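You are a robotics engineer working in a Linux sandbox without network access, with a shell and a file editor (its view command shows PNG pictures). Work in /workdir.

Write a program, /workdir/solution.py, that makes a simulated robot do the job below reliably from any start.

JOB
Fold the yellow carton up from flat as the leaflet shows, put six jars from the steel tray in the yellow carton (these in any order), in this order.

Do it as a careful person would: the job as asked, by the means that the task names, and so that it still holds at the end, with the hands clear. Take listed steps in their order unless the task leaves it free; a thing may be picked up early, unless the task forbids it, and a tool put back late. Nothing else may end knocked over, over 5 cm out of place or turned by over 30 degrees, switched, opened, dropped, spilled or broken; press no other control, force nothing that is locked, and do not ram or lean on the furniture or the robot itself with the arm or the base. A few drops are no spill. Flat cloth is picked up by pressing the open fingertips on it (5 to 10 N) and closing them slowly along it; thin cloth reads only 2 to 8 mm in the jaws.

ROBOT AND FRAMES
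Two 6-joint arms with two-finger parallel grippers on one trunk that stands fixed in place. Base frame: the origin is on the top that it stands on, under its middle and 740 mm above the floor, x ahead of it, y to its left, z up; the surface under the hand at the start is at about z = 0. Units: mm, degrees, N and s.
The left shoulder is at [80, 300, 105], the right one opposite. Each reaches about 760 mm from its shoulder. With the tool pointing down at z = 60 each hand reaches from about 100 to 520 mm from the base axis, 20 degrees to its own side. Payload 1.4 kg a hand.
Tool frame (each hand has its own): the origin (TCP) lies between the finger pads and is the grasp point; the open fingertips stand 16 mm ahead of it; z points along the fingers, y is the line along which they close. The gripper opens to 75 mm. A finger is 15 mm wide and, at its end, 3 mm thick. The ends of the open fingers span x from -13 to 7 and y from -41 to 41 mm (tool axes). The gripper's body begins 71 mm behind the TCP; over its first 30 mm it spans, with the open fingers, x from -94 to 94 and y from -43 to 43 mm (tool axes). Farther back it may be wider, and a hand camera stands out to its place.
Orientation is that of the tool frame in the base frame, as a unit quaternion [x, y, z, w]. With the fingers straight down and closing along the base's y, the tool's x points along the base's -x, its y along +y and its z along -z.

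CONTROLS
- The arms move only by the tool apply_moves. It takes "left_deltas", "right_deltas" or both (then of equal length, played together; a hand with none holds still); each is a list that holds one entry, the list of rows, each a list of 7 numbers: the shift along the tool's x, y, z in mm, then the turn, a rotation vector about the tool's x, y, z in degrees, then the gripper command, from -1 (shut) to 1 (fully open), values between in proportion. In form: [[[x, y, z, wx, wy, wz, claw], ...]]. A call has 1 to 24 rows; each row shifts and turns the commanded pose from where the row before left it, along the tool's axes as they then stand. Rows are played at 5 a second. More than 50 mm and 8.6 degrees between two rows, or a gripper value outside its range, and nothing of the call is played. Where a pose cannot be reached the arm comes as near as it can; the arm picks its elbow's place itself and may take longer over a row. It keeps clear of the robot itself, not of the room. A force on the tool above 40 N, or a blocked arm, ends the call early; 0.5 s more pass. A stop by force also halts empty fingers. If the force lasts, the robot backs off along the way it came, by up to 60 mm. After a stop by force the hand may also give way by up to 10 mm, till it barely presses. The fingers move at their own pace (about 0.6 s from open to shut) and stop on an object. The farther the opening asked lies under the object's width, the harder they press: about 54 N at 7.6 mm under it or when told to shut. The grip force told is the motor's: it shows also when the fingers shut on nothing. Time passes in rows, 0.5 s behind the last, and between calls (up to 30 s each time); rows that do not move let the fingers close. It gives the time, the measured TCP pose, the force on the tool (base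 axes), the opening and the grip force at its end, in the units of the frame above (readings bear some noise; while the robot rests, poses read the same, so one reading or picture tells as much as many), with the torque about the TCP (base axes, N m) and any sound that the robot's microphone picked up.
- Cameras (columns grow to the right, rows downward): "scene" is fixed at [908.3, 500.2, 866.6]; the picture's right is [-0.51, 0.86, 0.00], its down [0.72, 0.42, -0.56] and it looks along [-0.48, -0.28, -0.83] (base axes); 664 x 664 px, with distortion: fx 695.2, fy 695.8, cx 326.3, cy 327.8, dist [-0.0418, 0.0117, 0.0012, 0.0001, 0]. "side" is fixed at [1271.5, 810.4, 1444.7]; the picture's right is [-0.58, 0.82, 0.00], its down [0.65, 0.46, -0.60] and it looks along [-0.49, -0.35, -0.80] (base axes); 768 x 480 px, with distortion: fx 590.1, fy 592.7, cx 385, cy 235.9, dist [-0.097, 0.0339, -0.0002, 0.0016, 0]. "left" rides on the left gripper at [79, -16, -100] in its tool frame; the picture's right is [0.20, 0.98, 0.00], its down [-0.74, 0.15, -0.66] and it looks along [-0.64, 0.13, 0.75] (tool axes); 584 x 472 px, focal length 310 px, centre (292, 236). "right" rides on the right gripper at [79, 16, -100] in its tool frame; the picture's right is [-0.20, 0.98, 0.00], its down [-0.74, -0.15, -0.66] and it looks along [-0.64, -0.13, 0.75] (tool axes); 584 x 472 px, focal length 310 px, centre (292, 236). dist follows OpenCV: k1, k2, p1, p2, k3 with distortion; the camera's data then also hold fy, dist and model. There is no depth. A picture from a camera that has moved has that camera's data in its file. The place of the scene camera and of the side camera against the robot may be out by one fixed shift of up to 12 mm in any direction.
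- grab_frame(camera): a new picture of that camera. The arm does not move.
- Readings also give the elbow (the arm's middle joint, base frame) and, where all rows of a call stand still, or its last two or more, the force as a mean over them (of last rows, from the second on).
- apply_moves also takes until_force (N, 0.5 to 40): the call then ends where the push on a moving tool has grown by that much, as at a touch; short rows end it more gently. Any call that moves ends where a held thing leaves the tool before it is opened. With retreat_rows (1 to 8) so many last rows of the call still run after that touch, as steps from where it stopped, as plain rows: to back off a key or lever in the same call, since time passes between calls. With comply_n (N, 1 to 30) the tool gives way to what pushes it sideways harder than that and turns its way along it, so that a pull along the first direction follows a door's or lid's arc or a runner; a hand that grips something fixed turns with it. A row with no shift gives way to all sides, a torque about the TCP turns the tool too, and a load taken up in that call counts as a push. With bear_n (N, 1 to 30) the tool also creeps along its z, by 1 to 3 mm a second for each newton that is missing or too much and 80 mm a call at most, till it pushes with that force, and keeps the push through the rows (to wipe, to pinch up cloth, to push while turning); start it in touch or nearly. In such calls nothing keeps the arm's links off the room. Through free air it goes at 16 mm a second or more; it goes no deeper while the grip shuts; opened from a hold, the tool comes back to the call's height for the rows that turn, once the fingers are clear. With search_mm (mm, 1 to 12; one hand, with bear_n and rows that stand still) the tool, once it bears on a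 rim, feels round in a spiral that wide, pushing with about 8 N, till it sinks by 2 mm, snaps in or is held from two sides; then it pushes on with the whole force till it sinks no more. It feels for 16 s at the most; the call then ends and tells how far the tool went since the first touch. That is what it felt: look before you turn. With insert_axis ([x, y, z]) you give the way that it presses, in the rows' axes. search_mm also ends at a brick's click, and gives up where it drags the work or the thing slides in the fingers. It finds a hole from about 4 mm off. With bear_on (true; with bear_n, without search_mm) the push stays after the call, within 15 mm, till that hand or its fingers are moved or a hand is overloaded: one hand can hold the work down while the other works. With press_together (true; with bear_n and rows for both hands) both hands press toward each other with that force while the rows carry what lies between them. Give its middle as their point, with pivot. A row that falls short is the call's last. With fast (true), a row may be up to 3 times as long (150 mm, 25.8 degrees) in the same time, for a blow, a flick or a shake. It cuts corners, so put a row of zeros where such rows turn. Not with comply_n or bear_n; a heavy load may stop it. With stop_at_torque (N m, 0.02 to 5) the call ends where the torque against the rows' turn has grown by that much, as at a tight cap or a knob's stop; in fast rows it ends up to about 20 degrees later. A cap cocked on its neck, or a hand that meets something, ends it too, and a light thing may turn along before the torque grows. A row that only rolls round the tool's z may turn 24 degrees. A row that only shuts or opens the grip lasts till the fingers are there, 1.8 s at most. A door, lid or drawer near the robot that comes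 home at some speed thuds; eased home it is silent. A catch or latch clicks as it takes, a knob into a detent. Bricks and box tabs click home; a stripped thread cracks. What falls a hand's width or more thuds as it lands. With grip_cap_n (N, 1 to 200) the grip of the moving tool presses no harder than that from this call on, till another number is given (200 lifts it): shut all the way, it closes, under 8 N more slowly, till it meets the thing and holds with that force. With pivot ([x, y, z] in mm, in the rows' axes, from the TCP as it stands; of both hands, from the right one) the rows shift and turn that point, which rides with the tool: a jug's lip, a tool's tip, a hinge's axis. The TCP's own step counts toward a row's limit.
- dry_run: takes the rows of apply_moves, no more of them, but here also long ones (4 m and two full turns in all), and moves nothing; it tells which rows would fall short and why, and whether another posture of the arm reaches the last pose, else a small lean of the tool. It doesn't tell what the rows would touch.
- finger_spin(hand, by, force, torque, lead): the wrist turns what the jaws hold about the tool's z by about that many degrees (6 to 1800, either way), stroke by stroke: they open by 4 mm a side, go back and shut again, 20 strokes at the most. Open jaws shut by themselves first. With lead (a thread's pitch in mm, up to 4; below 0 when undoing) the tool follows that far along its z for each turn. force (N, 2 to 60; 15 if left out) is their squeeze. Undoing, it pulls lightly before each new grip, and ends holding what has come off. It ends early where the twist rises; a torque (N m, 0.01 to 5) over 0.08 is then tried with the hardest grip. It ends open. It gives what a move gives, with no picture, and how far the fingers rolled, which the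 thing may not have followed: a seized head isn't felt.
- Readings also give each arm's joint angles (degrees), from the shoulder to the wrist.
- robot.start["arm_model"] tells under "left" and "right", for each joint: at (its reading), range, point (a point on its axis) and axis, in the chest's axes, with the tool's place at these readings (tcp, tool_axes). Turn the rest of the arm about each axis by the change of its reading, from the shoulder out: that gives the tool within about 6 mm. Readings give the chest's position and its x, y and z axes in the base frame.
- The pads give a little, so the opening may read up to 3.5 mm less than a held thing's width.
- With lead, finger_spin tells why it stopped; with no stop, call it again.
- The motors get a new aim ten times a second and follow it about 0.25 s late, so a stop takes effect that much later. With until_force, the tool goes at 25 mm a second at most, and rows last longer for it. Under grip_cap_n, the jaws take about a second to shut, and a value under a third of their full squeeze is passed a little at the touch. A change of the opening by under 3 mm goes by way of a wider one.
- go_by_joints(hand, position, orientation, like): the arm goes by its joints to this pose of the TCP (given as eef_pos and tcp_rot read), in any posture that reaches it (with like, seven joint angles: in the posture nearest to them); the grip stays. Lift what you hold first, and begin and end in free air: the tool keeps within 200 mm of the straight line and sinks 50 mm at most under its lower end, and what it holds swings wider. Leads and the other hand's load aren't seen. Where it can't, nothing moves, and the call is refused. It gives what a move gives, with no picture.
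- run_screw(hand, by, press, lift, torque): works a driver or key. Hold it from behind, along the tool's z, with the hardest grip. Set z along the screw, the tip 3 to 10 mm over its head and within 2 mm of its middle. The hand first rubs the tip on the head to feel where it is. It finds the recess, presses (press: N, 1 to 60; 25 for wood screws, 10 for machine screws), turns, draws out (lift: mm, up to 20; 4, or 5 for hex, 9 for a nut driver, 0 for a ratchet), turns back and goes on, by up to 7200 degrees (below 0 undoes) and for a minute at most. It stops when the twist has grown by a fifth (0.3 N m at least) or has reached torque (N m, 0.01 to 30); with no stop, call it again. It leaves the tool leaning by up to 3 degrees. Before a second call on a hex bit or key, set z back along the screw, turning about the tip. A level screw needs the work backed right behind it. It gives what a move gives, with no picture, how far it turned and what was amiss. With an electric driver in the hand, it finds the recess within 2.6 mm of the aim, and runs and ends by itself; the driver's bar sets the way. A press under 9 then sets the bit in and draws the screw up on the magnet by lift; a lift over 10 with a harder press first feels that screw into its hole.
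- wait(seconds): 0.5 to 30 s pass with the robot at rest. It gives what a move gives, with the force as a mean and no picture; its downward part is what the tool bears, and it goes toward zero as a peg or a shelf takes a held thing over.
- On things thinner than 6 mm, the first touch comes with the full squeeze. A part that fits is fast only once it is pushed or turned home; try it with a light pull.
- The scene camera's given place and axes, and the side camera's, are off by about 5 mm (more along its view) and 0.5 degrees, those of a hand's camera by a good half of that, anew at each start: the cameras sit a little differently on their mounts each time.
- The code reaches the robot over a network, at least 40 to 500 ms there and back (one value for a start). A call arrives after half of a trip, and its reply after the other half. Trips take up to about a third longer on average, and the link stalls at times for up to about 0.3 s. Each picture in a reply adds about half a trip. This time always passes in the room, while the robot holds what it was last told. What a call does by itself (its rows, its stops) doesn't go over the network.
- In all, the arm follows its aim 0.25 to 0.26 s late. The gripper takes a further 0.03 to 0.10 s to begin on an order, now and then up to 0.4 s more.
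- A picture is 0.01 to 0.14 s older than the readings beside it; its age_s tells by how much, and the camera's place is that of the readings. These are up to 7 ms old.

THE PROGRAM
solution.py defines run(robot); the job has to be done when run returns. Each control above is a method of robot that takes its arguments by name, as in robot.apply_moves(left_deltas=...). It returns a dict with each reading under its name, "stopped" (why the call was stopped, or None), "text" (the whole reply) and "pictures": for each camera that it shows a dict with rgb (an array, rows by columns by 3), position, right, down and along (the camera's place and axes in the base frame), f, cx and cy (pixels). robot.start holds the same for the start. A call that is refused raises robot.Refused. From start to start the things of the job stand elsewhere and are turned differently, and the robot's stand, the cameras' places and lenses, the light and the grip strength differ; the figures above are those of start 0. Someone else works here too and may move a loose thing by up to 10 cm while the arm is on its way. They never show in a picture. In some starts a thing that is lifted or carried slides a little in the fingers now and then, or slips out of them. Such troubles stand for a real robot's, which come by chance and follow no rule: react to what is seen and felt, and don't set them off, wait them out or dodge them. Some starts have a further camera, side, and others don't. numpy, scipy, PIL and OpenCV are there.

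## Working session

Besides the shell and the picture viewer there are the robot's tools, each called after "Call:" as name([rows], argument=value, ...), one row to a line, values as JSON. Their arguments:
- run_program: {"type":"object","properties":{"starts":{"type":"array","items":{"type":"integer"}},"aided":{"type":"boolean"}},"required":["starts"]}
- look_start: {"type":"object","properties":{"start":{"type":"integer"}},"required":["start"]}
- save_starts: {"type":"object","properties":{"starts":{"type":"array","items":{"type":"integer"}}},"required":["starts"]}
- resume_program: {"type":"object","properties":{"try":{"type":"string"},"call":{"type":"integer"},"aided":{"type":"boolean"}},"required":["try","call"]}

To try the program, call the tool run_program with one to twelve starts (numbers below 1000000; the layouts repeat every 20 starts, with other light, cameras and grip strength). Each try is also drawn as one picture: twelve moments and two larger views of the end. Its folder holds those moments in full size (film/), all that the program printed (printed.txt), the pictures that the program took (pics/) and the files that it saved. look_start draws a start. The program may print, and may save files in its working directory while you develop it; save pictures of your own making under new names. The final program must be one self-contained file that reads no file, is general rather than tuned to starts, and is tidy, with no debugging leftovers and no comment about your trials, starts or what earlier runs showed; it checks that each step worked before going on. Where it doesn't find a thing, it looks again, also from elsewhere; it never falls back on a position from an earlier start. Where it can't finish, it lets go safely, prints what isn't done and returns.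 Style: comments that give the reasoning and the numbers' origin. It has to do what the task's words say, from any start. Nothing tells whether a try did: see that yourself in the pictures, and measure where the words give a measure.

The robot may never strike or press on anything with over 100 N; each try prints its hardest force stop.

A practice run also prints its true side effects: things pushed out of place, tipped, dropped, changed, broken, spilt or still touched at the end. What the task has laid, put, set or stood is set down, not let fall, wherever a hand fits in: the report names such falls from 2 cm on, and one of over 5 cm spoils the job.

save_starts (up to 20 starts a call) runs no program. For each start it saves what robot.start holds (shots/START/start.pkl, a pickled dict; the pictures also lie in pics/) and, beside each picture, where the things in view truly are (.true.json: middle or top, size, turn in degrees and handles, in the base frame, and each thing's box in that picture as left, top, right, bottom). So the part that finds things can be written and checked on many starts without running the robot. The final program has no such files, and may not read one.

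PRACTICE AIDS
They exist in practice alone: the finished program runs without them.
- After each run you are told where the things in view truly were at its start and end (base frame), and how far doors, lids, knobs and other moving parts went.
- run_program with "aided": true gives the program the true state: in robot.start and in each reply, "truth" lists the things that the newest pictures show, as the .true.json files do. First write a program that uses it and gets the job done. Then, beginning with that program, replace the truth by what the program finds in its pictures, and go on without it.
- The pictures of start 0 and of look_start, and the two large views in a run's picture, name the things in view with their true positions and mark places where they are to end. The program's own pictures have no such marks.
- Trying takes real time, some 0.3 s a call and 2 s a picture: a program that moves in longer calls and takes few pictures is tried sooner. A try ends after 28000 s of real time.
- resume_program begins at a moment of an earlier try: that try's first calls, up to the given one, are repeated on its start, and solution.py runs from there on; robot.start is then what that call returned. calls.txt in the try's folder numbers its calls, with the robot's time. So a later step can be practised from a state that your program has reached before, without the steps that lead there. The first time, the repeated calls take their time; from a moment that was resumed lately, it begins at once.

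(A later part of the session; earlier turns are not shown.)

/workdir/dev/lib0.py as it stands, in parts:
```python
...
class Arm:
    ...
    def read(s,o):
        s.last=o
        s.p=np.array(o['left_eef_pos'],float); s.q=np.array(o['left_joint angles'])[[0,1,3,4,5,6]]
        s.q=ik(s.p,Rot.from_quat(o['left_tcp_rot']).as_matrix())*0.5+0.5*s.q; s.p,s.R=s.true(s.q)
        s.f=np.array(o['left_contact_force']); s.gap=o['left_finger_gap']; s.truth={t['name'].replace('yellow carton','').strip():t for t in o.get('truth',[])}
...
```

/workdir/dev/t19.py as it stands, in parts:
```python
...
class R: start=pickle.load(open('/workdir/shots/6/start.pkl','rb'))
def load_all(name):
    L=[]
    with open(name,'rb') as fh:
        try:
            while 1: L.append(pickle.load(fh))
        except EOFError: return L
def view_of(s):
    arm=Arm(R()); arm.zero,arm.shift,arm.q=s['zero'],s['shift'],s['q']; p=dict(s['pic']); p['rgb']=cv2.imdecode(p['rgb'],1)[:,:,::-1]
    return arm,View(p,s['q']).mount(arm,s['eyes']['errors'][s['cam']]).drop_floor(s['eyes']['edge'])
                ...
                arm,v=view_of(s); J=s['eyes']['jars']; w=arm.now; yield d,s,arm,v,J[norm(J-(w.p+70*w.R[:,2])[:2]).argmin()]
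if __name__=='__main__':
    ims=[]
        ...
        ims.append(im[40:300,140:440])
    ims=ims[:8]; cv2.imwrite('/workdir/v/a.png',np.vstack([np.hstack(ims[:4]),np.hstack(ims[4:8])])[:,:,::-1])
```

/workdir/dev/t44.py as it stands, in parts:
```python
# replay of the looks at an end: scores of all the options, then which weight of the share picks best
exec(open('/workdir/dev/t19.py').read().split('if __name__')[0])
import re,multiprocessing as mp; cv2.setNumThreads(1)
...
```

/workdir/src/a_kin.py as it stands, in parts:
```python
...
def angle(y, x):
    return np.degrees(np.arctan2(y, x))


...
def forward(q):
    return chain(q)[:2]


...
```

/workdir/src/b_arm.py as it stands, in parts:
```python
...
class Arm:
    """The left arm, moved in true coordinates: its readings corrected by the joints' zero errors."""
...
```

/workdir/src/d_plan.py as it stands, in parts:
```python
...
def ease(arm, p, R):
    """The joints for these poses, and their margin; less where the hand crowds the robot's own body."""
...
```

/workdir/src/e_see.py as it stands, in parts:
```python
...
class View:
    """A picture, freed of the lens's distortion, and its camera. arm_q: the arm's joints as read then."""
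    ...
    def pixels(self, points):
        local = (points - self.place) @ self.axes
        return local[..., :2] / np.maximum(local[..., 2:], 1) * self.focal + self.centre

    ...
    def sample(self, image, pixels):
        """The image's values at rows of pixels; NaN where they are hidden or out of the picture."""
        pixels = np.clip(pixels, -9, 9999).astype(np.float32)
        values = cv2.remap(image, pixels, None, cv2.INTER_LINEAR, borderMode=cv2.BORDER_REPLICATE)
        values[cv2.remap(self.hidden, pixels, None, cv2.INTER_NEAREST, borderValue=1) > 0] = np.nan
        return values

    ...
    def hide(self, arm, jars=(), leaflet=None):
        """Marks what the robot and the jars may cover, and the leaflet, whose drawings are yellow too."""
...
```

Call:
run_program(starts=[133,188,192,213,200,121], aided=true)

```text
start 133: the program ran to its end; ended at 2115 s after 1165 calls; force stops 2, the hardest at 44 N; side effects: none; picture: runs/045_start133/film.png
truly, at the start (base frame, mm): yellow carton middle [359.0, 233.0, 2.0], turned -166.0 degrees; jar middle [788.0, 121.0, 54.0], turned 171.0 degrees; yellow carton inside top [360.0, 229.0, 3.0], turned -166.0 degrees; jar middle [780.0, 209.0, 54.0], turned -156.0 degrees; jar middle [772.0, 296.0, 54.0], turned -164.0 degrees; jar middle [686.0, 289.0, 54.0], turned 179.0 degrees; jar middle [702.0, 114.0, 54.0], turned -167.0 degrees; jar middle [694.0, 201.0, 54.0], turned -172.0 degrees; yellow carton front wall middle [329.0, 347.0, 2.0], turned to 0.0 degrees (shut 90.0, open 0.0); yellow carton left outer wall middle [511.0, 272.0, 2.0], turned to 0.0 degrees (shut 90.0, open 0.0); yellow carton left front ear middle [494.0, 388.0, 2.0], turned to 0.0 degrees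 (shut 90.0, open 0.0); yellow carton left wall top middle [540.0, 279.0, 2.0], turned to 0.0 degrees (shut 90.0, open 0.0); yellow carton left inner wall middle [569.0, 287.0, 2.0], turned to 0.0 degrees (shut 90.0, open 0.0); yellow carton back wall middle [388.0, 118.0, 2.0], turned to 0.0 degrees (shut 90.0, open 0.0); leaflet middle [389.0, -91.0, 133.0], turned -179.0 degrees; yellow carton left back ear middle [551.0, 162.0, 2.0], turned to 0.0 degrees (shut 90.0, open 0.0)
truly, at the end (base frame, mm): yellow carton middle [268.0, 237.0, 2.0], turned 91.0 degrees; jar middle [222.0, 331.0, 53.0], turned 172.0 degrees; yellow carton inside top [264.0, 237.0, 3.0], turned 91.0 degrees; jar middle [227.0, 255.0, 29.0], turned -137.0 degrees; jar middle [227.0, 154.0, 53.0], turned 171.0 degrees; jar middle [330.0, 318.0, 53.0], turned -179.0 degrees; jar middle [678.0, 113.0, 54.0], turned -69.0 degrees; jar middle [300.0, 191.0, 29.0], turned 108.0 degrees; yellow carton back wall middle [174.0, 235.0, 28.0], turned to 85.1 degrees (shut 90.0, open 0.0); yellow carton right wall top middle [267.0, 364.0, 55.0], turned to 80.8 degrees (shut 90.0, open 0.0); yellow carton right back ear middle [214.0, 364.0, 30.0], turned to 89.7 degrees (shut 90.0, open 0.0); yellow carton right inner wall middle [267.0, 361.0, 30.0], turned to 98.3 degrees (shut 90.0, open 0.0); leaflet middle [389.0, -92.0, 133.0], turned -179.0 degrees; yellow carton right outer wall middle [267.0, 368.0, 28.0], turned to 89.5 degrees (shut 90.0, open 0.0); yellow carton right front ear middle [319.0, 365.0, 30.0], turned to 89.7 degrees (shut 90.0, open 0.0); yellow carton left wall top middle [270.0, 109.0, 55.0], turned to 83.0 degrees (shut 90.0, open 0.0)
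truly, parts that move: yellow carton front wall turns from 90 (shut) to 0 (open) degrees: 0 at the start, 0 to 136 on the way, 85.1 at the end; yellow carton left outer wall turns from 90 (shut) to 0 (open) degrees: 0 at the start, 0 to 94.6 on the way, 89.5 at the end; yellow carton left front ear turns from 90 (shut) to 0 (open) degrees: 0 at the start, -2 to 153.1 on the way, 89.8 at the end; yellow carton left wall top turns from 90 (shut) to 0 (open) degrees: 0 at the start, -0.2 to 98.6 on the way, 83 at the end; yellow carton left inner wall turns from 90 (shut) to 0 (open) degrees: 0 at the start, 0 to 101.6 on the way, 96.1 at the end; yellow carton back wall turns from 90 (shut) to 0 (open) degrees: 0 at the start, -0.1 to 137.8 on the way, 85.1 at the end; yellow carton left back ear turns from 90 (shut) to 0 (open) degrees: 0 at the start, -4.6 to 152.1 on the way, 89.8 at the end; yellow carton right outer wall turns from 90 (shut) to 0 (open) degrees: 0 at the start, 0 to 91.8 on the way, 89.5 at the end

start 188: the program ran to its end; ended at 656 s after 352 calls; force stops 0; side effects: none; picture: runs/045_start188/film.png
truly, at the start (base frame, mm): yellow carton middle [293.0, 197.0, 2.0], turned 179.0 degrees; jar middle [710.0, 294.0, 54.0], turned 161.0 degrees; yellow carton inside top [293.0, 193.0, 3.0], turned 179.0 degrees; jar middle [794.0, 275.0, 54.0], turned 178.0 degrees; jar middle [755.0, 104.0, 54.0], turned 153.0 degrees; jar middle [691.0, 208.0, 54.0], turned 170.0 degrees; jar middle [775.0, 189.0, 54.0], turned -174.0 degrees; jar middle [671.0, 123.0, 54.0], turned 175.0 degrees; yellow carton left front ear middle [464.0, 311.0, 2.0], turned to 0.0 degrees (shut 90.0, open 0.0); yellow carton front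 wall middle [295.0, 315.0, 2.0], turned to 0.0 degrees (shut 90.0, open 0.0); yellow carton left outer wall middle [450.0, 194.0, 2.0], turned to 0.0 degrees (shut 90.0, open 0.0); yellow carton left wall top middle [480.0, 194.0, 2.0], turned to 0.0 degrees (shut 90.0, open 0.0); leaflet middle [362.0, -116.0, 133.0], turned -178.0 degrees; yellow carton left inner wall middle [510.0, 193.0, 2.0], turned to 0.0 degrees (shut 90.0, open 0.0); yellow carton left back ear middle [460.0, 77.0, 2.0], turned to 0.0 degrees (shut 90.0, open 0.0); yellow carton back wall middle [291.0, 79.0, 2.0], turned to 0.0 degrees (shut 90.0, open 0.0)
truly, at the end (base frame, mm): yellow carton middle [336.0, 225.0, 2.0], turned 91.0 degrees; jar middle [278.0, 306.0, 53.0], turned -161.0 degrees; yellow carton inside top [332.0, 225.0, 3.0], turned 91.0 degrees; jar middle [282.0, 227.0, 53.0], turned -176.0 degrees; jar middle [288.0, 150.0, 53.0], turned 153.0 degrees; jar middle [370.0, 303.0, 53.0], turned 169.0 degrees; jar middle [368.0, 151.0, 53.0], turned -149.0 degrees; jar middle [372.0, 228.0, 53.0], turned 130.0 degrees; steel tray middle [726.0, 173.0, 7.0], turned 166.0 degrees; leaflet middle [362.0, -116.0, 133.0], turned -178.0 degrees; yellow carton front wall middle [430.0, 227.0, 28.0], turned to 86.0 degrees (shut 90.0, open 0.0); yellow carton left front ear middle [390.0, 98.0, 30.0], turned to 89.7 degrees (shut 90.0, open 0.0); yellow carton right front ear middle [386.0, 354.0, 30.0], turned to 89.7 degrees (shut 90.0, open 0.0); yellow carton left wall top middle [339.0, 97.0, 55.0], turned to 80.4 degrees (shut 90.0, open 0.0); yellow carton left inner wall middle [339.0, 101.0, 30.0], turned to 98.7 degrees (shut 90.0, open 0.0); yellow carton left outer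 wall middle [339.0, 94.0, 28.0], turned to 89.5 degrees (shut 90.0, open 0.0)
truly, parts that move: yellow carton left front ear turns from 90 (shut) to 0 (open) degrees: 0 at the start, -2.4 to 150.6 on the way, 89.7 at the end; yellow carton front wall turns from 90 (shut) to 0 (open) degrees: 0 at the start, 0 to 136.3 on the way, 86 at the end; yellow carton left outer wall turns from 90 (shut) to 0 (open) degrees: 0 at the start, 0 to 94.6 on the way, 89.5 at the end; yellow carton left wall top turns from 90 (shut) to 0 (open) degrees: 0 at the start, -0.1 to 95.5 on the way, 80.4 at the end; yellow carton left inner wall turns from 90 (shut) to 0 (open) degrees: 0 at the start, 0 to 109.2 on the way, 98.7 at the end; yellow carton left back ear turns from 90 (shut) to 0 (open) degrees: 0 at the start, -1.3 to 152.9 on the way, 89.7 at the end; yellow carton back wall turns from 90 (shut) to 0 (open) degrees: 0 at the start, -0.1 to 135.5 on the way, 86 at the end; yellow carton right outer wall turns from 90 (shut) to 0 (open) degrees: 0 at the start, 0 to 92.5 on the way, 89.5 at the end

start 192: the program ran to its end; ended at 701 s after 345 calls; force stops 0; side effects: none; picture: runs/045_start192/film.png
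truly, at the start (base frame, mm): yellow carton middle [310.0, 212.0, 2.0], turned 174.0 degrees; jar middle [713.0, 252.0, 54.0], turned -170.0 degrees; yellow carton inside top [309.0, 208.0, 3.0], turned 174.0 degrees; jar middle [625.0, 77.0, 54.0], turned -173.0 degrees; jar middle [627.0, 253.0, 54.0], turned 173.0 degrees; jar middle [626.0, 165.0, 54.0], turned -178.0 degrees; jar middle [712.0, 164.0, 54.0], turned -162.0 degrees; jar middle [711.0, 76.0, 54.0], turned 165.0 degrees; yellow carton front wall middle [321.0, 330.0, 2.0], turned to 0.0 degrees (shut 90.0, open 0.0); yellow carton left front ear middle [489.0, 312.0, 2.0], turned to 0.0 degrees (shut 90.0, open 0.0); yellow carton left outer wall middle [466.0, 197.0, 2.0], turned to 0.0 degrees (shut 90.0, open 0.0); yellow carton left wall top middle [496.0, 194.0, 2.0], turned to 0.0 degrees (shut 90.0, open 0.0); yellow carton left inner wall middle [525.0, 191.0, 2.0], turned to 0.0 degrees (shut 90.0, open 0.0); leaflet middle [315.0, -97.0, 133.0], turned -174.0 degrees; yellow carton back wall middle [298.0, 95.0, 2.0], turned to 0.0 degrees (shut 90.0, open 0.0); yellow carton left back ear middle [466.0, 80.0, 2.0], turned to 0.0 degrees (shut 90.0, open 0.0)
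truly, at the end (base frame, mm): yellow carton middle [332.0, 228.0, 2.0], turned 84.0 degrees; jar middle [289.0, 309.0, 53.0], turned -174.0 degrees; yellow carton inside top [328.0, 229.0, 3.0], turned 84.0 degrees; jar middle [280.0, 229.0, 53.0], turned 177.0 degrees; jar middle [281.0, 152.0, 53.0], turned -175.0 degrees; jar middle [373.0, 298.0, 53.0], turned 179.0 degrees; jar middle [356.0, 150.0, 53.0], turned -135.0 degrees; jar middle [374.0, 220.0, 53.0], turned 152.0 degrees; yellow carton front wall middle [425.0, 218.0, 28.0], turned to 86.0 degrees (shut 90.0, open 0.0); steel tray middle [658.0, 165.0, 7.0], turned -178.0 degrees; yellow carton right front ear middle [397.0, 349.0, 30.0], turned to 89.7 degrees (shut 90.0, open 0.0); leaflet middle [315.0, -97.0, 133.0], turned -174.0 degrees; yellow carton right wall top middle [346.0, 355.0, 55.0], turned to 80.3 degrees (shut 90.0, open 0.0); yellow carton right inner wall middle [346.0, 351.0, 30.0], turned to 98.8 degrees (shut 90.0, open 0.0); yellow carton right outer wall middle [346.0, 358.0, 28.0], turned to 89.5 degrees (shut 90.0, open 0.0); yellow carton left front ear middle [369.0, 96.0, 30.0], turned to 89.7 degrees (shut 90.0, open 0.0)
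truly, parts that move: yellow carton front wall turns from 90 (shut) to 0 (open) degrees: 0 at the start, 0 to 137 on the way, 86 at the end; yellow carton left front ear turns from 90 (shut) to 0 (open) degrees: 0 at the start, -3.3 to 154.4 on the way, 89.7 at the end; yellow carton left outer wall turns from 90 (shut) to 0 (open) degrees: 0 at the start, -0.1 to 95.1 on the way, 89.5 at the end; yellow carton left wall top turns from 90 (shut) to 0 (open) degrees: 0 at the start, 0 to 97.1 on the way, 80 at the end; yellow carton left inner wall turns from 90 (shut) to 0 (open) degrees: 0 at the start, 0 to 112.9 on the way, 99.1 at the end; yellow carton back wall turns from 90 (shut) to 0 (open) degrees: 0 at the start, -0.1 to 140.5 on the way, 86.1 at the end; yellow carton left back ear turns from 90 (shut) to 0 (open) degrees: 0 at the start, -1.7 to 150.4 on the way, 89.7 at the end; yellow carton right outer wall turns from 90 (shut) to 0 (open) degrees: 0 at the start, 0 to 93 on the way, 89.5 at the end

start 213: the program ran to its end; ended at 671 s after 334 calls; force stops 0; side effects: none; picture: runs/045_start213/film.png
truly, at the start (base frame, mm): yellow carton middle [359.0, 233.0, 2.0], turned -166.0 degrees; jar middle [788.0, 121.0, 54.0], turned 171.0 degrees; yellow carton inside top [360.0, 229.0, 3.0], turned -166.0 degrees; jar middle [780.0, 209.0, 54.0], turned -156.0 degrees; jar middle [772.0, 296.0, 54.0], turned -164.0 degrees; jar middle [686.0, 289.0, 54.0], turned 179.0 degrees; jar middle [702.0, 114.0, 54.0], turned -167.0 degrees; jar middle [694.0, 201.0, 54.0], turned -172.0 degrees; yellow carton front wall middle [329.0, 347.0, 2.0], turned to 0.0 degrees (shut 90.0, open 0.0); yellow carton left outer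 wall middle [511.0, 272.0, 2.0], turned to 0.0 degrees (shut 90.0, open 0.0); yellow carton left front ear middle [494.0, 388.0, 2.0], turned to 0.0 degrees (shut 90.0, open 0.0); yellow carton left wall top middle [540.0, 279.0, 2.0], turned to 0.0 degrees (shut 90.0, open 0.0); yellow carton left inner wall middle [569.0, 287.0, 2.0], turned to 0.0 degrees (shut 90.0, open 0.0); yellow carton back wall middle [388.0, 118.0, 2.0], turned to 0.0 degrees (shut 90.0, open 0.0); leaflet middle [389.0, -91.0, 133.0], turned -179.0 degrees; yellow carton left back ear middle [551.0, 162.0, 2.0], turned to 0.0 degrees (shut 90.0, open 0.0)
truly, at the end (base frame, mm): yellow carton middle [338.0, 199.0, 2.0], turned 87.0 degrees; jar middle [290.0, 278.0, 53.0], turned 168.0 degrees; yellow carton inside top [334.0, 199.0, 3.0], turned 87.0 degrees; jar middle [289.0, 200.0, 53.0], turned 168.0 degrees; jar middle [278.0, 128.0, 53.0], turned 168.0 degrees; jar middle [365.0, 276.0, 53.0], turned 151.0 degrees; jar middle [364.0, 198.0, 53.0], turned -152.0 degrees; jar middle [358.0, 121.0, 53.0], turned -160.0 degrees; yellow carton back wall middle [245.0, 203.0, 28.0], turned to 86.1 degrees (shut 90.0, open 0.0); yellow carton right back ear middle [292.0, 329.0, 30.0], turned to 89.7 degrees (shut 90.0, open 0.0); leaflet middle [389.0, -91.0, 133.0], turned -179.0 degrees; yellow carton right wall top middle [344.0, 326.0, 55.0], turned to 80.2 degrees (shut 90.0, open 0.0); yellow carton right inner wall middle [344.0, 323.0, 30.0], turned to 98.9 degrees (shut 90.0, open 0.0); yellow carton right outer wall middle [344.0, 330.0, 28.0], turned to 89.5 degrees (shut 90.0, open 0.0); yellow carton right front ear middle [394.0, 324.0, 27.0], turned to 89.7 degrees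 (shut 90.0, open 0.0); yellow carton left back ear middle [281.0, 74.0, 30.0], turned to 89.7 degrees (shut 90.0, open 0.0)
truly, parts that move: yellow carton front wall turns from 90 (shut) to 0 (open) degrees: 0 at the start, 0 to 135.7 on the way, 89.5 at the end; yellow carton left outer wall turns from 90 (shut) to 0 (open) degrees: 0 at the start, 0 to 93.8 on the way, 89.6 at the end; yellow carton left front ear turns from 90 (shut) to 0 (open) degrees: 0 at the start, -1.7 to 153.6 on the way, 89.7 at the end; yellow carton left wall top turns from 90 (shut) to 0 (open) degrees: 0 at the start, -0.2 to 92.7 on the way, 79.7 at the end; yellow carton left inner wall turns from 90 (shut) to 0 (open) degrees: 0 at the start, 0 to 111.3 on the way, 99.4 at the end; yellow carton back wall turns from 90 (shut) to 0 (open) degrees: 0 at the start, -0.1 to 137.9 on the way, 86.1 at the end; yellow carton left back ear turns from 90 (shut) to 0 (open) degrees: 0 at the start, -4.7 to 152.6 on the way, 89.7 at the end; yellow carton right outer wall turns from 90 (shut) to 0 (open) degrees: 0 at the start, 0 to 92.6 on the way, 89.5 at the end

start 200: the program ran to its end; ended at 754 s after 329 calls; force stops 1, the hardest at 40 N; side effects: none; picture: runs/045_start200/film.png
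truly, at the start (base frame, mm): yellow carton middle [294.0, 211.0, 2.0], turned -158.0 degrees; jar middle [773.0, 209.0, 54.0], turned -154.0 degrees; yellow carton inside top [295.0, 207.0, 3.0], turned -158.0 degrees; jar middle [687.0, 199.0, 54.0], turned -170.0 degrees; jar middle [763.0, 296.0, 54.0], turned -162.0 degrees; jar middle [677.0, 286.0, 54.0], turned -179.0 degrees; jar middle [697.0, 112.0, 54.0], turned -165.0 degrees; jar middle [783.0, 122.0, 54.0], turned 173.0 degrees; yellow carton left outer wall middle [440.0, 270.0, 2.0], turned to 0.0 degrees (shut 90.0, open 0.0); yellow carton left wall top middle [467.0, 281.0, 2.0], turned to 0.0 degrees (shut 90.0, open 0.0); yellow carton left front ear middle [407.0, 382.0, 2.0], turned to 0.0 degrees (shut 90.0, open 0.0); yellow carton left inner wall middle [495.0, 292.0, 2.0], turned to 0.0 degrees (shut 90.0, open 0.0); yellow carton front wall middle [249.0, 320.0, 2.0], turned to 0.0 degrees (shut 90.0, open 0.0); yellow carton left back ear middle [495.0, 166.0, 2.0], turned to 0.0 degrees (shut 90.0, open 0.0); leaflet middle [344.0, -99.0, 133.0], turned -178.0 degrees; yellow carton back wall middle [338.0, 101.0, 2.0], turned to 0.0 degrees (shut 90.0, open 0.0)
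truly, at the end (base frame, mm): yellow carton middle [331.0, 217.0, 2.0], turned 82.0 degrees; jar middle [294.0, 303.0, 53.0], turned 180.0 degrees; yellow carton inside top [327.0, 218.0, 3.0], turned 82.0 degrees; jar middle [280.0, 221.0, 53.0], turned 158.0 degrees; jar middle [270.0, 148.0, 53.0], turned 166.0 degrees; jar middle [373.0, 289.0, 53.0], turned 158.0 degrees; jar middle [353.0, 138.0, 53.0], turned -144.0 degrees; jar middle [368.0, 216.0, 53.0], turned 136.0 degrees; steel tray middle [735.0, 188.0, 7.0], turned -172.0 degrees; leaflet middle [344.0, -99.0, 133.0], turned -178.0 degrees; yellow carton front wall middle [423.0, 205.0, 28.0], turned to 86.2 degrees (shut 90.0, open 0.0); yellow carton left front ear middle [365.0, 84.0, 30.0], turned to 89.7 degrees (shut 90.0, open 0.0); yellow carton right front ear middle [399.0, 337.0, 30.0], turned to 89.7 degrees (shut 90.0, open 0.0); yellow carton left wall top middle [314.0, 91.0, 55.0], turned to 81.9 degrees (shut 90.0, open 0.0); yellow carton left inner wall middle [314.0, 95.0, 29.0], turned to 97.3 degrees (shut 90.0, open 0.0); yellow carton left outer wall middle [313.0, 87.0, 28.0], turned to 89.5 degrees (shut 90.0, open 0.0)
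truly, parts that move: yellow carton left outer wall turns from 90 (shut) to 0 (open) degrees: 0 at the start, 0 to 93.5 on the way, 89.5 at the end; yellow carton left wall top turns from 90 (shut) to 0 (open) degrees: 0 at the start, 0 to 95.3 on the way, 81.9 at the end; yellow carton left front ear turns from 90 (shut) to 0 (open) degrees: 0 at the start, -2.1 to 154 on the way, 89.7 at the end; yellow carton left inner wall turns from 90 (shut) to 0 (open) degrees: 0 at the start, 0 to 109 on the way, 97.3 at the end; yellow carton front wall turns from 90 (shut) to 0 (open) degrees: 0 at the start, 0 to 136.1 on the way, 86.2 at the end; yellow carton left back ear turns from 90 (shut) to 0 (open) degrees: 0 at the start, -1.9 to 153.4 on the way, 89.7 at the end; yellow carton back wall turns from 90 (shut) to 0 (open) degrees: 0 at the start, -0.1 to 135.9 on the way, 87 at the end; yellow carton right outer wall turns from 90 (shut) to 0 (open) degrees: 0 at the start, 0 to 92.7 on the way, 89.5 at the end

start 121: the program ran to its end; ended at 676 s after 352 calls; force stops 0; side effects: none; picture: runs/045_start121/film.png
truly, at the start (base frame, mm): yellow carton middle [283.0, 186.0, 2.0], turned -179.0 degrees; jar middle [696.0, 50.0, 54.0], turned 110.0 degrees; yellow carton inside top [283.0, 182.0, 3.0], turned -179.0 degrees; jar middle [606.0, 134.0, 54.0], turned 99.0 degrees; jar middle [782.0, 138.0, 54.0], turned 85.0 degrees; jar middle [608.0, 48.0, 54.0], turned 77.0 degrees; jar middle [694.0, 136.0, 54.0], turned 94.0 degrees; jar middle [784.0, 52.0, 54.0], turned 102.0 degrees; yellow carton left front ear middle [449.0, 307.0, 2.0], turned to 0.0 degrees (shut 90.0, open 0.0); yellow carton left outer wall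 middle [440.0, 190.0, 2.0], turned to 0.0 degrees (shut 90.0, open 0.0); yellow carton front wall middle [280.0, 304.0, 2.0], turned to 0.0 degrees (shut 90.0, open 0.0); yellow carton left wall top middle [470.0, 191.0, 2.0], turned to 0.0 degrees (shut 90.0, open 0.0); yellow carton left inner wall middle [499.0, 192.0, 2.0], turned to 0.0 degrees (shut 90.0, open 0.0); leaflet middle [380.0, -115.0, 133.0], turned 180.0 degrees; yellow carton left back ear middle [455.0, 74.0, 2.0], turned to 0.0 degrees (shut 90.0, open 0.0); yellow carton back wall middle [286.0, 68.0, 2.0], turned to 0.0 degrees (shut 90.0, open 0.0)
truly, at the end (base frame, mm): yellow carton middle [318.0, 210.0, 2.0], turned 75.0 degrees; jar middle [273.0, 221.0, 53.0], turned 80.0 degrees; yellow carton inside top [314.0, 211.0, 3.0], turned 75.0 degrees; jar middle [292.0, 298.0, 53.0], turned 89.0 degrees; jar middle [250.0, 151.0, 53.0], turned 47.0 degrees; jar middle [347.0, 203.0, 53.0], turned 102.0 degrees; jar middle [364.0, 283.0, 53.0], turned 33.0 degrees; jar middle [329.0, 126.0, 53.0], turned 113.0 degrees; leaflet middle [380.0, -119.0, 133.0], turned 179.0 degrees; yellow carton right back ear middle [300.0, 346.0, 29.0], turned to 89.7 degrees (shut 90.0, open 0.0); yellow carton back wall middle [228.0, 233.0, 28.0], turned to 87.5 degrees (shut 90.0, open 0.0); yellow carton right wall top middle [350.0, 334.0, 55.0], turned to 80.4 degrees (shut 90.0, open 0.0); yellow carton right inner wall middle [349.0, 330.0, 30.0], turned to 98.8 degrees (shut 90.0, open 0.0); yellow carton right outer wall middle [351.0, 337.0, 28.0], turned to 89.5 degrees (shut 90.0, open 0.0); yellow carton right front ear middle [400.0, 321.0, 30.0], turned to 89.7 degrees (shut 90.0, open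 0.0); yellow carton left back ear middle [236.0, 99.0, 29.0], turned to 89.7 degrees (shut 90.0, open 0.0)
truly, parts that move: yellow carton left front ear turns from 90 (shut) to 0 (open) degrees: 0 at the start, -5 to 154.5 on the way, 89.7 at the end; yellow carton left outer wall turns from 90 (shut) to 0 (open) degrees: 0 at the start, 0 to 93.8 on the way, 89.5 at the end; yellow carton front wall turns from 90 (shut) to 0 (open) degrees: 0 at the start, 0 to 138.1 on the way, 86 at the end; yellow carton left wall top turns from 90 (shut) to 0 (open) degrees: 0 at the start, 0 to 94.9 on the way, 80.9 at the end; yellow carton left inner wall turns from 90 (shut) to 0 (open) degrees: 0 at the start, 0 to 108 on the way, 98.2 at the end; yellow carton left back ear turns from 90 (shut) to 0 (open) degrees: 0 at the start, -0.8 to 147 on the way, 89.7 at the end; yellow carton back wall turns from 90 (shut) to 0 (open) degrees: 0 at the start, -0.1 to 138 on the way, 87.5 at the end; yellow carton right outer wall turns from 90 (shut) to 0 (open) degrees: 0 at the start, -0.1 to 92.1 on the way, 89.5 at the end
```

```bash
cd /workdir; ./S | sed -E 's/real.*//; s/([wPCelTRU])[0-9]+/\1/g; s/!\(S\)/s/g' | cut -c1-1100; for d in runs/045*; do grep -A1 "study S" $d/log.txt | grep see | sed -E 's/.*sh([0-9.]+).*err(\S+)(.*)/\1\2\3/; s/jars.*//' | head -12 | tr '\n' ' '; echo; done; ./J 133 | cut -c1-330 | head -16
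```

```text
045_start121 s w P w Cs e e C es e Cs l Cs l C k163 C**s k194s k211 C** FOLDED Cs T j255 j264s j281 j290 j299s j318 Rs R DONE 
045_start133  w Ps w C e e Cs es e l Cs l C k148 Cs** k176 C** FOLDEDs T j216 j225s j256 j265s j296 j305s U Us U# Us U U!(righting plan 0.1s) U!(righting plan 0.1s) U~s U Us U!(righting plan 0.1s) U Us j592s j625s j672s j719 j744!(a jar is out of reach)ss j775s j822 Rs# Rs Rs!(the tray has been moved)s Rs!(the tray has been moved)s Rs!(the tray has been moved)s Rs!(the tray has been moved)s Rs!(the tray has been moved)s ack', 1916), ('until', 1504)] Trouble('the tray is not back in its place (the tray has been moved)') 
045_start188  w P!(shifted)!(the carton has been moved)s w Ps w C es e C e es l C l Cs k160 C** k182 C**s FOLDED T j240s j259 j268s j287 j298s j317 j328 Rs DONE 
045_start192  w Ps w C e e Cs e es l Cs l C k148 Cs** k177 C** FOLDED Cs T j225s j242 j253s j272 j281 j290 j299s R Rs R DONE 
045_start200  w P Ps w C e e Cs e e l Cs l C k145 Cs** k176 C** FOLDED Cs T j229 j238s j255 j264 j275s j292 j303s R DONE 
045_start213  w P w Cs e e Css es es l Cs l Css k179 C**s k210 Cs** FOLDED Ts j257 j266 j275 j284s j301 j310 Rs DONE 
1.00[-5,0,0]  0.99[1,1,0]  0.99[0,0,0]  0.97[0,1,0]  0.99[1,-1,-1]  0.98[1,0,0] t+:-6 i+:-50 0.98[1,0,0]  1.00[0,0,0]   0.99[0,0,0]   0.99[0,0,1]   0.99[0,0,1]   
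0.96[3,0,0]  0.93[2,-1,0]  0.92[3,-1,0]  0.93[1,0,0]  0.87[3,1,0] i+:7 o+:-6 0.95[1,-2,0] e--:-6 e-+:-7  0.95[1,-2,0] e--:-6  0.94[2,-2,0] e--:-6  0.91[1,-2,0] e--:-6 e-+:-5  0.92[1,-2,0] e--:-6 e-+:-5  0.90[2,-1,0] e--:-6 e-+:-6  0.94[2,-1,0] e--:-6  
1.00[0,0,0]  0.97[1,0,-1]  0.98[1,0,0]  1.00[1,0,0]  0.99[2,0,0]  0.99[1,0,0] e-+:-5 0.99[1,0,0]   0.99[1,0,0]   0.99[1,0,0]   0.99[1,0,0]   
0.98[2,0,-1]  0.95[1,0,-1]  0.97[0,0,0]  0.96[1,-1,0]  0.94[1,0,0]  0.96[0,0,-1]   0.92[0,0,-1]   0.91[0,0,-1] e+-:-5  0.94[0,0,-1] e+-:-5  0.95[0,0,-1]   
0.88[-1,0,0] e-+:12 0.94[0,1,0]  0.98[0,1,0]  0.98[1,1,1]  1.00[0,1,1]   1.00[0,1,1]   1.00[0,1,1]   0.99[0,1,1]   
0.92[-1,0,0]  0.80[0,0,0]  0.79[0,0,1]  0.76[0,0,1]  0.77[0,0,0]  0.83[1,0,0] e--:5 0.76[2,0,0]  0.74[1,0,0]  0.93[-3,-1,0] w+:6 0.94[-1,2,0] w-:5 e+-:-7 0.98[-1,-1,1] w-:6 e+-:-6  0.96[-4,-1,1] w-:11 e+-:-6  
 TROUBLE study S 
draw_tray @207 
j [571,278] @216  r 10t25→[286,302,87] 
j [565,189] @225  r 10t25→[283,224,87]  TROUBLE study S  S [658,270] [561,102] [646,98] [652,184] fallen 2.0s  
j [561,102] @256  r 10t30→[279,146,87] 
j [658,271] @265  r 10t40→[371,298,87]  TROUBLE study S  S [646,98] [652,184] [366,297] fallen 3.3s  
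j [652,184] @296  r 8t40→[367,220,87] 
j [646,98] @305  r 10t45→[363,142,87]  TROUBLE study S  S [367,302] [281,305] [363,152] fallen [395,193,119,33] [263,130,45,53] [358,243,208,0] 7.8s  
right_jar [395,193,119,33] @335  righting grip [381,218,71] z [ 3 -4 -9] gap 67 q [12,0,118,38,71,-52] -> [600,200,87] z [ 4 4 -9] q [22,51,52,65,116,-115]  S [367,301] [279,306] fallen [597,198,234,0] [412,186,268,0] [261,136,36,56] [366,241,205,0] 6.6s  
right_jar [597,198,234,0] @360  righting grip [577,171,30] z [ 4 5 -8] gap 75 q [21,51,56,55,126,73] -> [600,140,87] z [ 5 5 -6] q [32,56,53,55,137,-108]  TROUBLE study S  S [272,156] [593,140] [366,300] [276,305] fallen [405,181,260,0] [362,241,203,0] 4.4s  
right_jar [405,181,260,0] @393  righting grip [399,148,30] z [ -1 2 -10] gap 74 q [34,36,82,70,95,-65] -> [600,240,87] z [10 3 -2] q [15,27,118,-44,117,7] 397 810s take [396,142,127] e[-3,-7,110] f[0,0,3] g75.0 STOP 4 (left hand): the force on the tool passed its limit at 44 N (the readings are from after the   S [593,140] [364,
right_jar [410,190,270,0] @412  righting grip [410,156,30] z [ -1 2 -10] gap 68 q [31,40,75,73,94,-58] -> [600,240,87] z [10 3 -2] q [15,27,118,-44,117,7]  TROUBLE study S  S [593,140] [269,142] [267,300] fallen [400,187,264,0] [349,248,222,0] [349,318,299,51] 7.2s  
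```

```bash
cd /workdir && awk '/move_jar.*@305/,/right_jar/' runs/045_start133/log.txt | sed -E 's/\|.*//' | cut -c1-200; python3 - <<'E'
exec(open('/workdir/dev/t19.py').read().split('if __name__')[0])
S={s['n']:s for s in load_all('/workdir/runs/045_start133/shots.pkl')}
N=[n for n in S if 313<=n<=335]; print([(n,S[n]['cam']) for n in N]); top=[];bot=[]
for n in N:
    arm,v=view_of(S[n]); im=v.rgb.clip(0,255).astype('u1')
    if S[n]['cam']=='scene':
        m=v.pixels(np.array([330,220,50.])).astype(int); h=90
        top.append(np.vstack([cv2.resize(x[m[1]-h:m[1]+h,m[0]-h:m[0]+h],(300,300),interpolation=cv2.INTER_CUBIC) for x in (im,np.repeat((v.lid[...,None]+1)*127,3,2).astype('u1'))]))
    else: bot.append(cv2.resize(im,(371,300),interpolation=cv2.INTER_AREA))
cv2.imwrite('/workdir/v/a.png',np.hstack(top[:3]+[np.vstack(bot[-3:-1])])[:,:,::-1])
E
```

```text
>> move_jar [646,98] @305 cpu47
  plan room 10 tilt 45 slot [363,142,87] top 208 0.1s
306 632s move_jar [598,118,158] e[-2,4,0] f[-3,1,-2] g74.9 
308 634s take [621,110,114] e[-2,5,1] f[3,-1,1] g74.9 
309 637s take [648,97,90] e[0,3,3] f[-4,2,0] g50.3 
310 640s move_jar [362,144,201] e[-1,2,-6] f[6,-3,2] g50.3 
  311 see [326,222,-453]  sh0.96 j5 moved[0,0,0] 0.2s err[2,-2,-1]  jars [275,306][-2,0] [283,229][-2,4] [269,153][-6,1] [362,301][-1,0] [359,227][-2,2]
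312 644s set_down [359,145,84] e[4,2,6] f[-3,0,4] g50.3 
313 646s set_down [321,143,144] e[0,3,-5] f[-1,1,-4] g66.3 
  314 see [326,222,-453]  sh0.98 j6 moved[0,0,0] 0.2s err[2,-2,-1]  jars [275,306][-2,0] [282,228][-3,3] [362,301][-1,0] [271,153][-3,2] [359,226][-2,1] [354,151][-4,3]
315 650s peek [298,111,188] e[-2,3,-2] f[-1,1,-1] g75.2 
317 653s peek [314,353,188] e[1,3,-2] f[1,1,0] g75.2 
319 656s go [105,392,140] e[0,3,-1] f[1,1,2] g75.2 
321 659s go [178,287,204] e[0,2,-5] f[0,2,0] g75.2 
  TROUBLE study S
  322 see [325,222,-452]  sh0.91 j4 moved[0,0,1] 0.8s err[1,-2,0] e--:-6 e-+:-5 jars [275,306][-2,1] [362,301][-1,0] [359,225][-2,0] [282,227][-3,1]
323 663s go [104,392,139] e[-1,2,-2] f[2,1,1] g75.2 
  324 see [324,222,-453]  sh0.77 j0 moved[-1,0,0] 0.2s err[0,-2,-1] e--:-6
326 669s peek [572,196,190] e[-1,2,0] f[1,1,1] g75.2 
328 671s peek [503,211,186] e[0,2,-4] f[3,-1,1] g75.2 
330 673s peek [427,219,187] e[3,3,-3] f[2,0,2] g75.2 
332 675s peek [341,222,187] e[3,3,-3] f[2,-1,1] g75.2 
334 677s peek [246,250,186] e[1,3,-4] f[1,-2,1] g75.2 
  SEARCH jars [367,302] [281,305] [363,152] fallen [395,193,119,33] [263,130,45,53] [358,243,208,0] 7.8s
  tray [609,188,86] packed 3
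>> right_jar [395,193,119,33] @335 cpu57
[(314, 'scene'), (316, 'left'), (318, 'left'), (320, 'scene'), (322, 'scene'), (324, 'scene'), (325, 'scene'), (327, 'left'), (329, 'left'), (331, 'left'), (333, 'left'), (335, 'left')]
```

View /workdir/v/a.png

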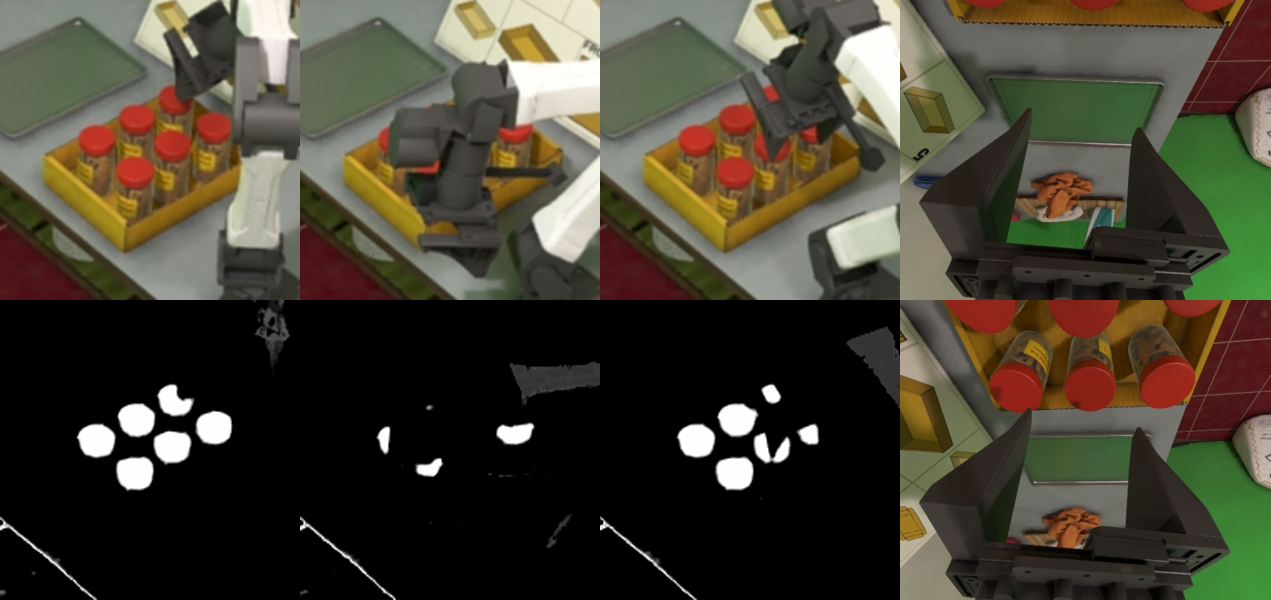

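```bash
cd /workdir && cat > dev/t45.py <<'E'
exec(open('/workdir/dev/t19.py').read().split('if __name__')[0])
import copy
V={n:View(pickle.load(open(f'/workdir/shots/{n}/start.pkl','rb'))['pictures'][c],np.zeros(6)) for n,c in [(0,'scene'),(149,'scene'),(154,'scene'),(197,'scene'),(188,'scene'),(192,'scene'),(3,'side'),(16,'side'),(152,'side'),(189,'side'),(183,'side')]}
V[133]=view_of(load_all('/workdir/runs/045_start133/shots.pkl')[0])[1]
P=[np.round(np.array(pickle.load(open(f,'rb'))['pictures']['scene']['position'])-[330,220,0]) for f in glob.glob('/workdir/shots/*/start.pkl')]
print(sorted(int(angle(p[1],p[0])) for p in P))
arm=Arm(R()); pts=np.mgrid[230:700:30,80:380:25,0:105:104].reshape(3,-1).T
print(' '*42,*[f'{angle(*(v.place[:2]-[330,220])[::-1]):4.0f}' for v in V.values()])
for rest in ([-36,124,82,90,0],[-40,110,84,90,0],[0,110,70,90,0],[30,100,50,90,0]):
  for q0 in (-140,-110,-85,-60,10,45,75):
    q=np.array([q0,*rest],float); row=[]
    for v in V.values():
        v.q=q; v.hidden=v.hidden*0; v.hide(arm); row.append(np.isnan(v.sample(v.light,v.pixels(pts)[None])).mean())
    p,Rr=forward(q); print(f'{q0:5}',f'{rest[0]:4}',f'{str(np.round(p).astype(int)):18}',f'ease{ease(arm,p,Rr)[1]:4.0f}   ',*[f'{x*100:4.0f}' for x in row])
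E
python3 dev/t45.py
```

```text
[-150, -146, -26, -25, -25, -24, -22, -21, -20, -16, -15, -14, -11, -11, -8, -8, -6, -5, 0, 1, 4, 4, 6, 7, 8, 8, 8, 9, 11, 11, 12, 12, 12, 12, 13, 13, 13, 13, 14, 14, 15, 15, 16, 16, 16, 17, 17, 17, 17, 17, 18, 18, 18, 18, 18, 18, 19, 19, 19, 19, 19, 19, 19, 20, 20, 20, 20, 20, 21, 21, 21, 21, 22, 22, 22, 22, 22, 22, 23, 24, 24, 24, 24, 24, 25, 25, 25, 25, 25, 26, 26, 27, 27, 27, 27, 28, 28, 28, 29, 29, 29, 30, 30, 31, 32, 32, 33, 34, 36, 37, 37, 38, 39, 40, 41, 41, 43, 47, 48, 50]
                                             26  -25   40   47 -151 -146  129  135  158  151 -159  135
 -140  -36 [-21 368 143]      ease  -7       0    2    0    0   24    5    4    6   27   16   70    7
 -110  -36 [ 24 400 143]      ease  -7       0    2    0    0   27    8   10   16   30   12   72   15
  -85  -36 [ 69 406 143]      ease  -8       0    2    0    0   21    4   20   30   33   14   67   28
  -60  -36 [113 392 143]      ease  -7       0    2    0    0   16    0   24   37   37   18   58   35
   10  -36 [164 282 143]      ease  -7       0    3    0    0   21    6   15   20   37   28   63   21
   45  -36 [135 225 143]      ease  -7       0    2    0    0   30   13    6    8   31   16   76    9
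   75  -36 [ 87 198 143]      ease  -7       0    2    0    0   29   12    8   14   30   12   78   14
 -140  -40 [-36 381 212]      ease  -3       0    2    0    0   29   10    4    6   34   18   72    7
 -110  -40 [ 17 418 212]      ease  -3       0    2    0    0   32   14   11   17   39   17   76   16
  -85  -40 [ 71 425 212]      ease  -3       0    2    0    0   23    6   18   27   43   20   71   26
  -60  -40 [123 409 212]      ease  -3       0    2    0    0   16    0   19   29   46   25   60   28
   10  -40 [184 278 212]      ease  -3       0    3    0    0   18    2    7   11   38   27   60   13
   45  -40 [149 211 212]      ease  -3       0    2    0    0   27    8    3    5   35   18   70    6
   75  -40 [ 93 178 212]      ease  -3       0    2    0    0   27    9    9   15   37   17   74   15
 -140    0 [-114  446  101]   ease   8       0    2    0    0   16    0    3    4   12    2   50    5
 -110    0 [-18 513 101]      ease   5       0    2    0    0   16    0   16   22   18    5   50   19
  -85    0 [ 80 526 101]      ease   5       0    2    0    0   16    0   42   48   22   10   50   41
  -60    0 [173 496 101]      ease   9       0    2    0    0   16    0   54   64   27   16   50   55
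   10    0 [283 261 101]      ease  17       8    6    7    9   33   19   26   32   51   46   70   34
   45    0 [220 140 101]      ease  10       2    3    2    2   70   59    6    8   27   16   76    9
   75    0 [119  81 101]      ease  -4       0    2    0    0   68   60    2    4   18    8   87    4
 -140   30 [-196  515  -18]   ease   8       0    2    0    0   16    0    1    1    0    0   50    1
 -110   30 [-54 614 -18]      ease  15       0    2    0    0   16    0   13   14    1    0   50    9
  -85   30 [ 89 633 -18]      ease  15       0    2    0    0   16    0   40   33    3    1   50   24
  -60   30 [227 589 -18]      ease  19       0    2    0    0   16    0   54   50    9    5   50   40
   10   30 [389 242 -18]      ease  33      28   32   30   30   42   36   46   51   48   44   70   51
   45   30 [296  64 -18]      ease  17       5    8    9    8   74   67    9    9   19   13   89    9
   75   30 [147 -23 -18]      ease  -7       0    2    3    1   57   50    1    2    7    2   81    2
```

```bash
cd /workdir && awk '/>> return_tray/{f=1} f' runs/045_start133/log.txt | grep -E "tray|shove" | sed -E 's/\|.*stopped/ stopped/; s/\|.*//; s/stops so.*//' | cut -c1-110 | head -44; grep -h -B3 "stopped in" runs/045_start200/log.txt | sed -E 's/( [weoti][+-]+[0-9]+){4,}//' | cut -c1-150 | head -8;  grep -h -B4 -A6 "in_place shifted" runs/045_start188/log.txt | cut -c1-130
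```

```text
>> return_tray @847 cpu171
  tray [621,240,90] packed 2
  shove [528,261,4] [636,231,4]
870 1621s shove [489,262,112] e[-13,1,-21] f[1,0,2] g0.2 
872 1627s shove [525,258,17] e[-71,18,-15] f[-9,2,4] g0.2 
873 1628s shove [557,256,20] e[-80,27,-12] f[-2,-1,0] g0.2  stopped in row 2 (left hand): the force on the too
874 1630s shove [554,256,131] e[1,-1,-3] f[-5,0,-3] g0.2 
  tray [659,164,77] packed 2
>> return_tray @888 cpu182
  tray [659,164,77] packed 2
  shove [542,72,4] [646,76,4]
911 1694s shove [514,82,134] e[-1,3,0] f[5,-3,2] g0.0 
913 1700s shove [595,80,27] e[-6,-3,-3] f[-7,3,0] g0.0 
914 1702s shove [639,83,26] e[-5,-3,-3] f[-11,5,0] g0.0 
915 1704s shove [635,83,129] e[1,0,-10] f[-2,1,-1] g0.0 
  tray [737,181,97] packed 2
>> return_tray @930 cpu194
  tray [737,181,97] packed 2
  shove [698,311,4] [695,343,4]
953 1771s shove [688,297,130] e[0,-2,1] f[-1,0,3] g0.0 
  tray [737,181,97] packed 2
  TROUBLE shove the tray has been moved
>> return_tray @977 cpu206
  tray [737,181,97] packed 2
  shove [698,311,4] [695,343,4]
1000 1846s shove [687,298,132] e[-1,-1,3] f[-10,1,-2] g0.1 
  tray [737,181,97] packed 2
  TROUBLE shove the tray has been moved
>> return_tray @1024 cpu216
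  tray [737,181,97] packed 2
  shove [698,311,4] [695,343,4]
1047 1922s shove [685,300,134] e[-3,1,5] f[1,0,2] g0.1 
  tray [737,181,97] packed 2
  TROUBLE shove the tray has been moved
>> return_tray @1071 cpu227
  tray [737,181,97] packed 2
  shove [698,311,4] [695,343,4]
1094 1998s shove [685,301,132] e[-3,2,3] f[0,0,3] g0.0 
  tray [737,181,97] packed 2
  TROUBLE shove the tray has been moved
>> return_tray @1118 cpu238
  tray [737,181,97] packed 2
  shove [698,311,4] [695,343,4]
1141 2076s shove [687,299,134] e[-1,0,5] f[-2,1,1] g0.0 
>> push  @18 cpu5
  shove [186,54,0] [245,150,0]
19 27s shove [186,51,127] e[-1,2,-1] f[1,-2,1] g0.2 | [293,197,-1] 
  20 see [287,196,-2]  sh0.79 j6 moved[-13,0,0] 0.2s err[-13,0,-1] 
  TROUBLE in_place shifted
  TROUBLE shove the carton has been moved
21 29s withdraw [186,73,167] e[0,-1,-4] f[-1,0,0] g29.8 | [293,197,-1] 
22 32s peek [383,202,189] e[-1,-1,-1] f[-2,0,-1] g74.8 | [293,197,-1] 
24 34s peek [195,160,190] e[1,-2,0] f[1,0,1] g74.8 | [293,197,-1] 
26 38s go [119,398,142] e[0,0,1] f[1,1,1] g74.8 | [293,197,-1] 
28 40s go [194,273,212] e[1,-1,-2] f[1,4,-3] g74.8 | [293,197,-1] 
```

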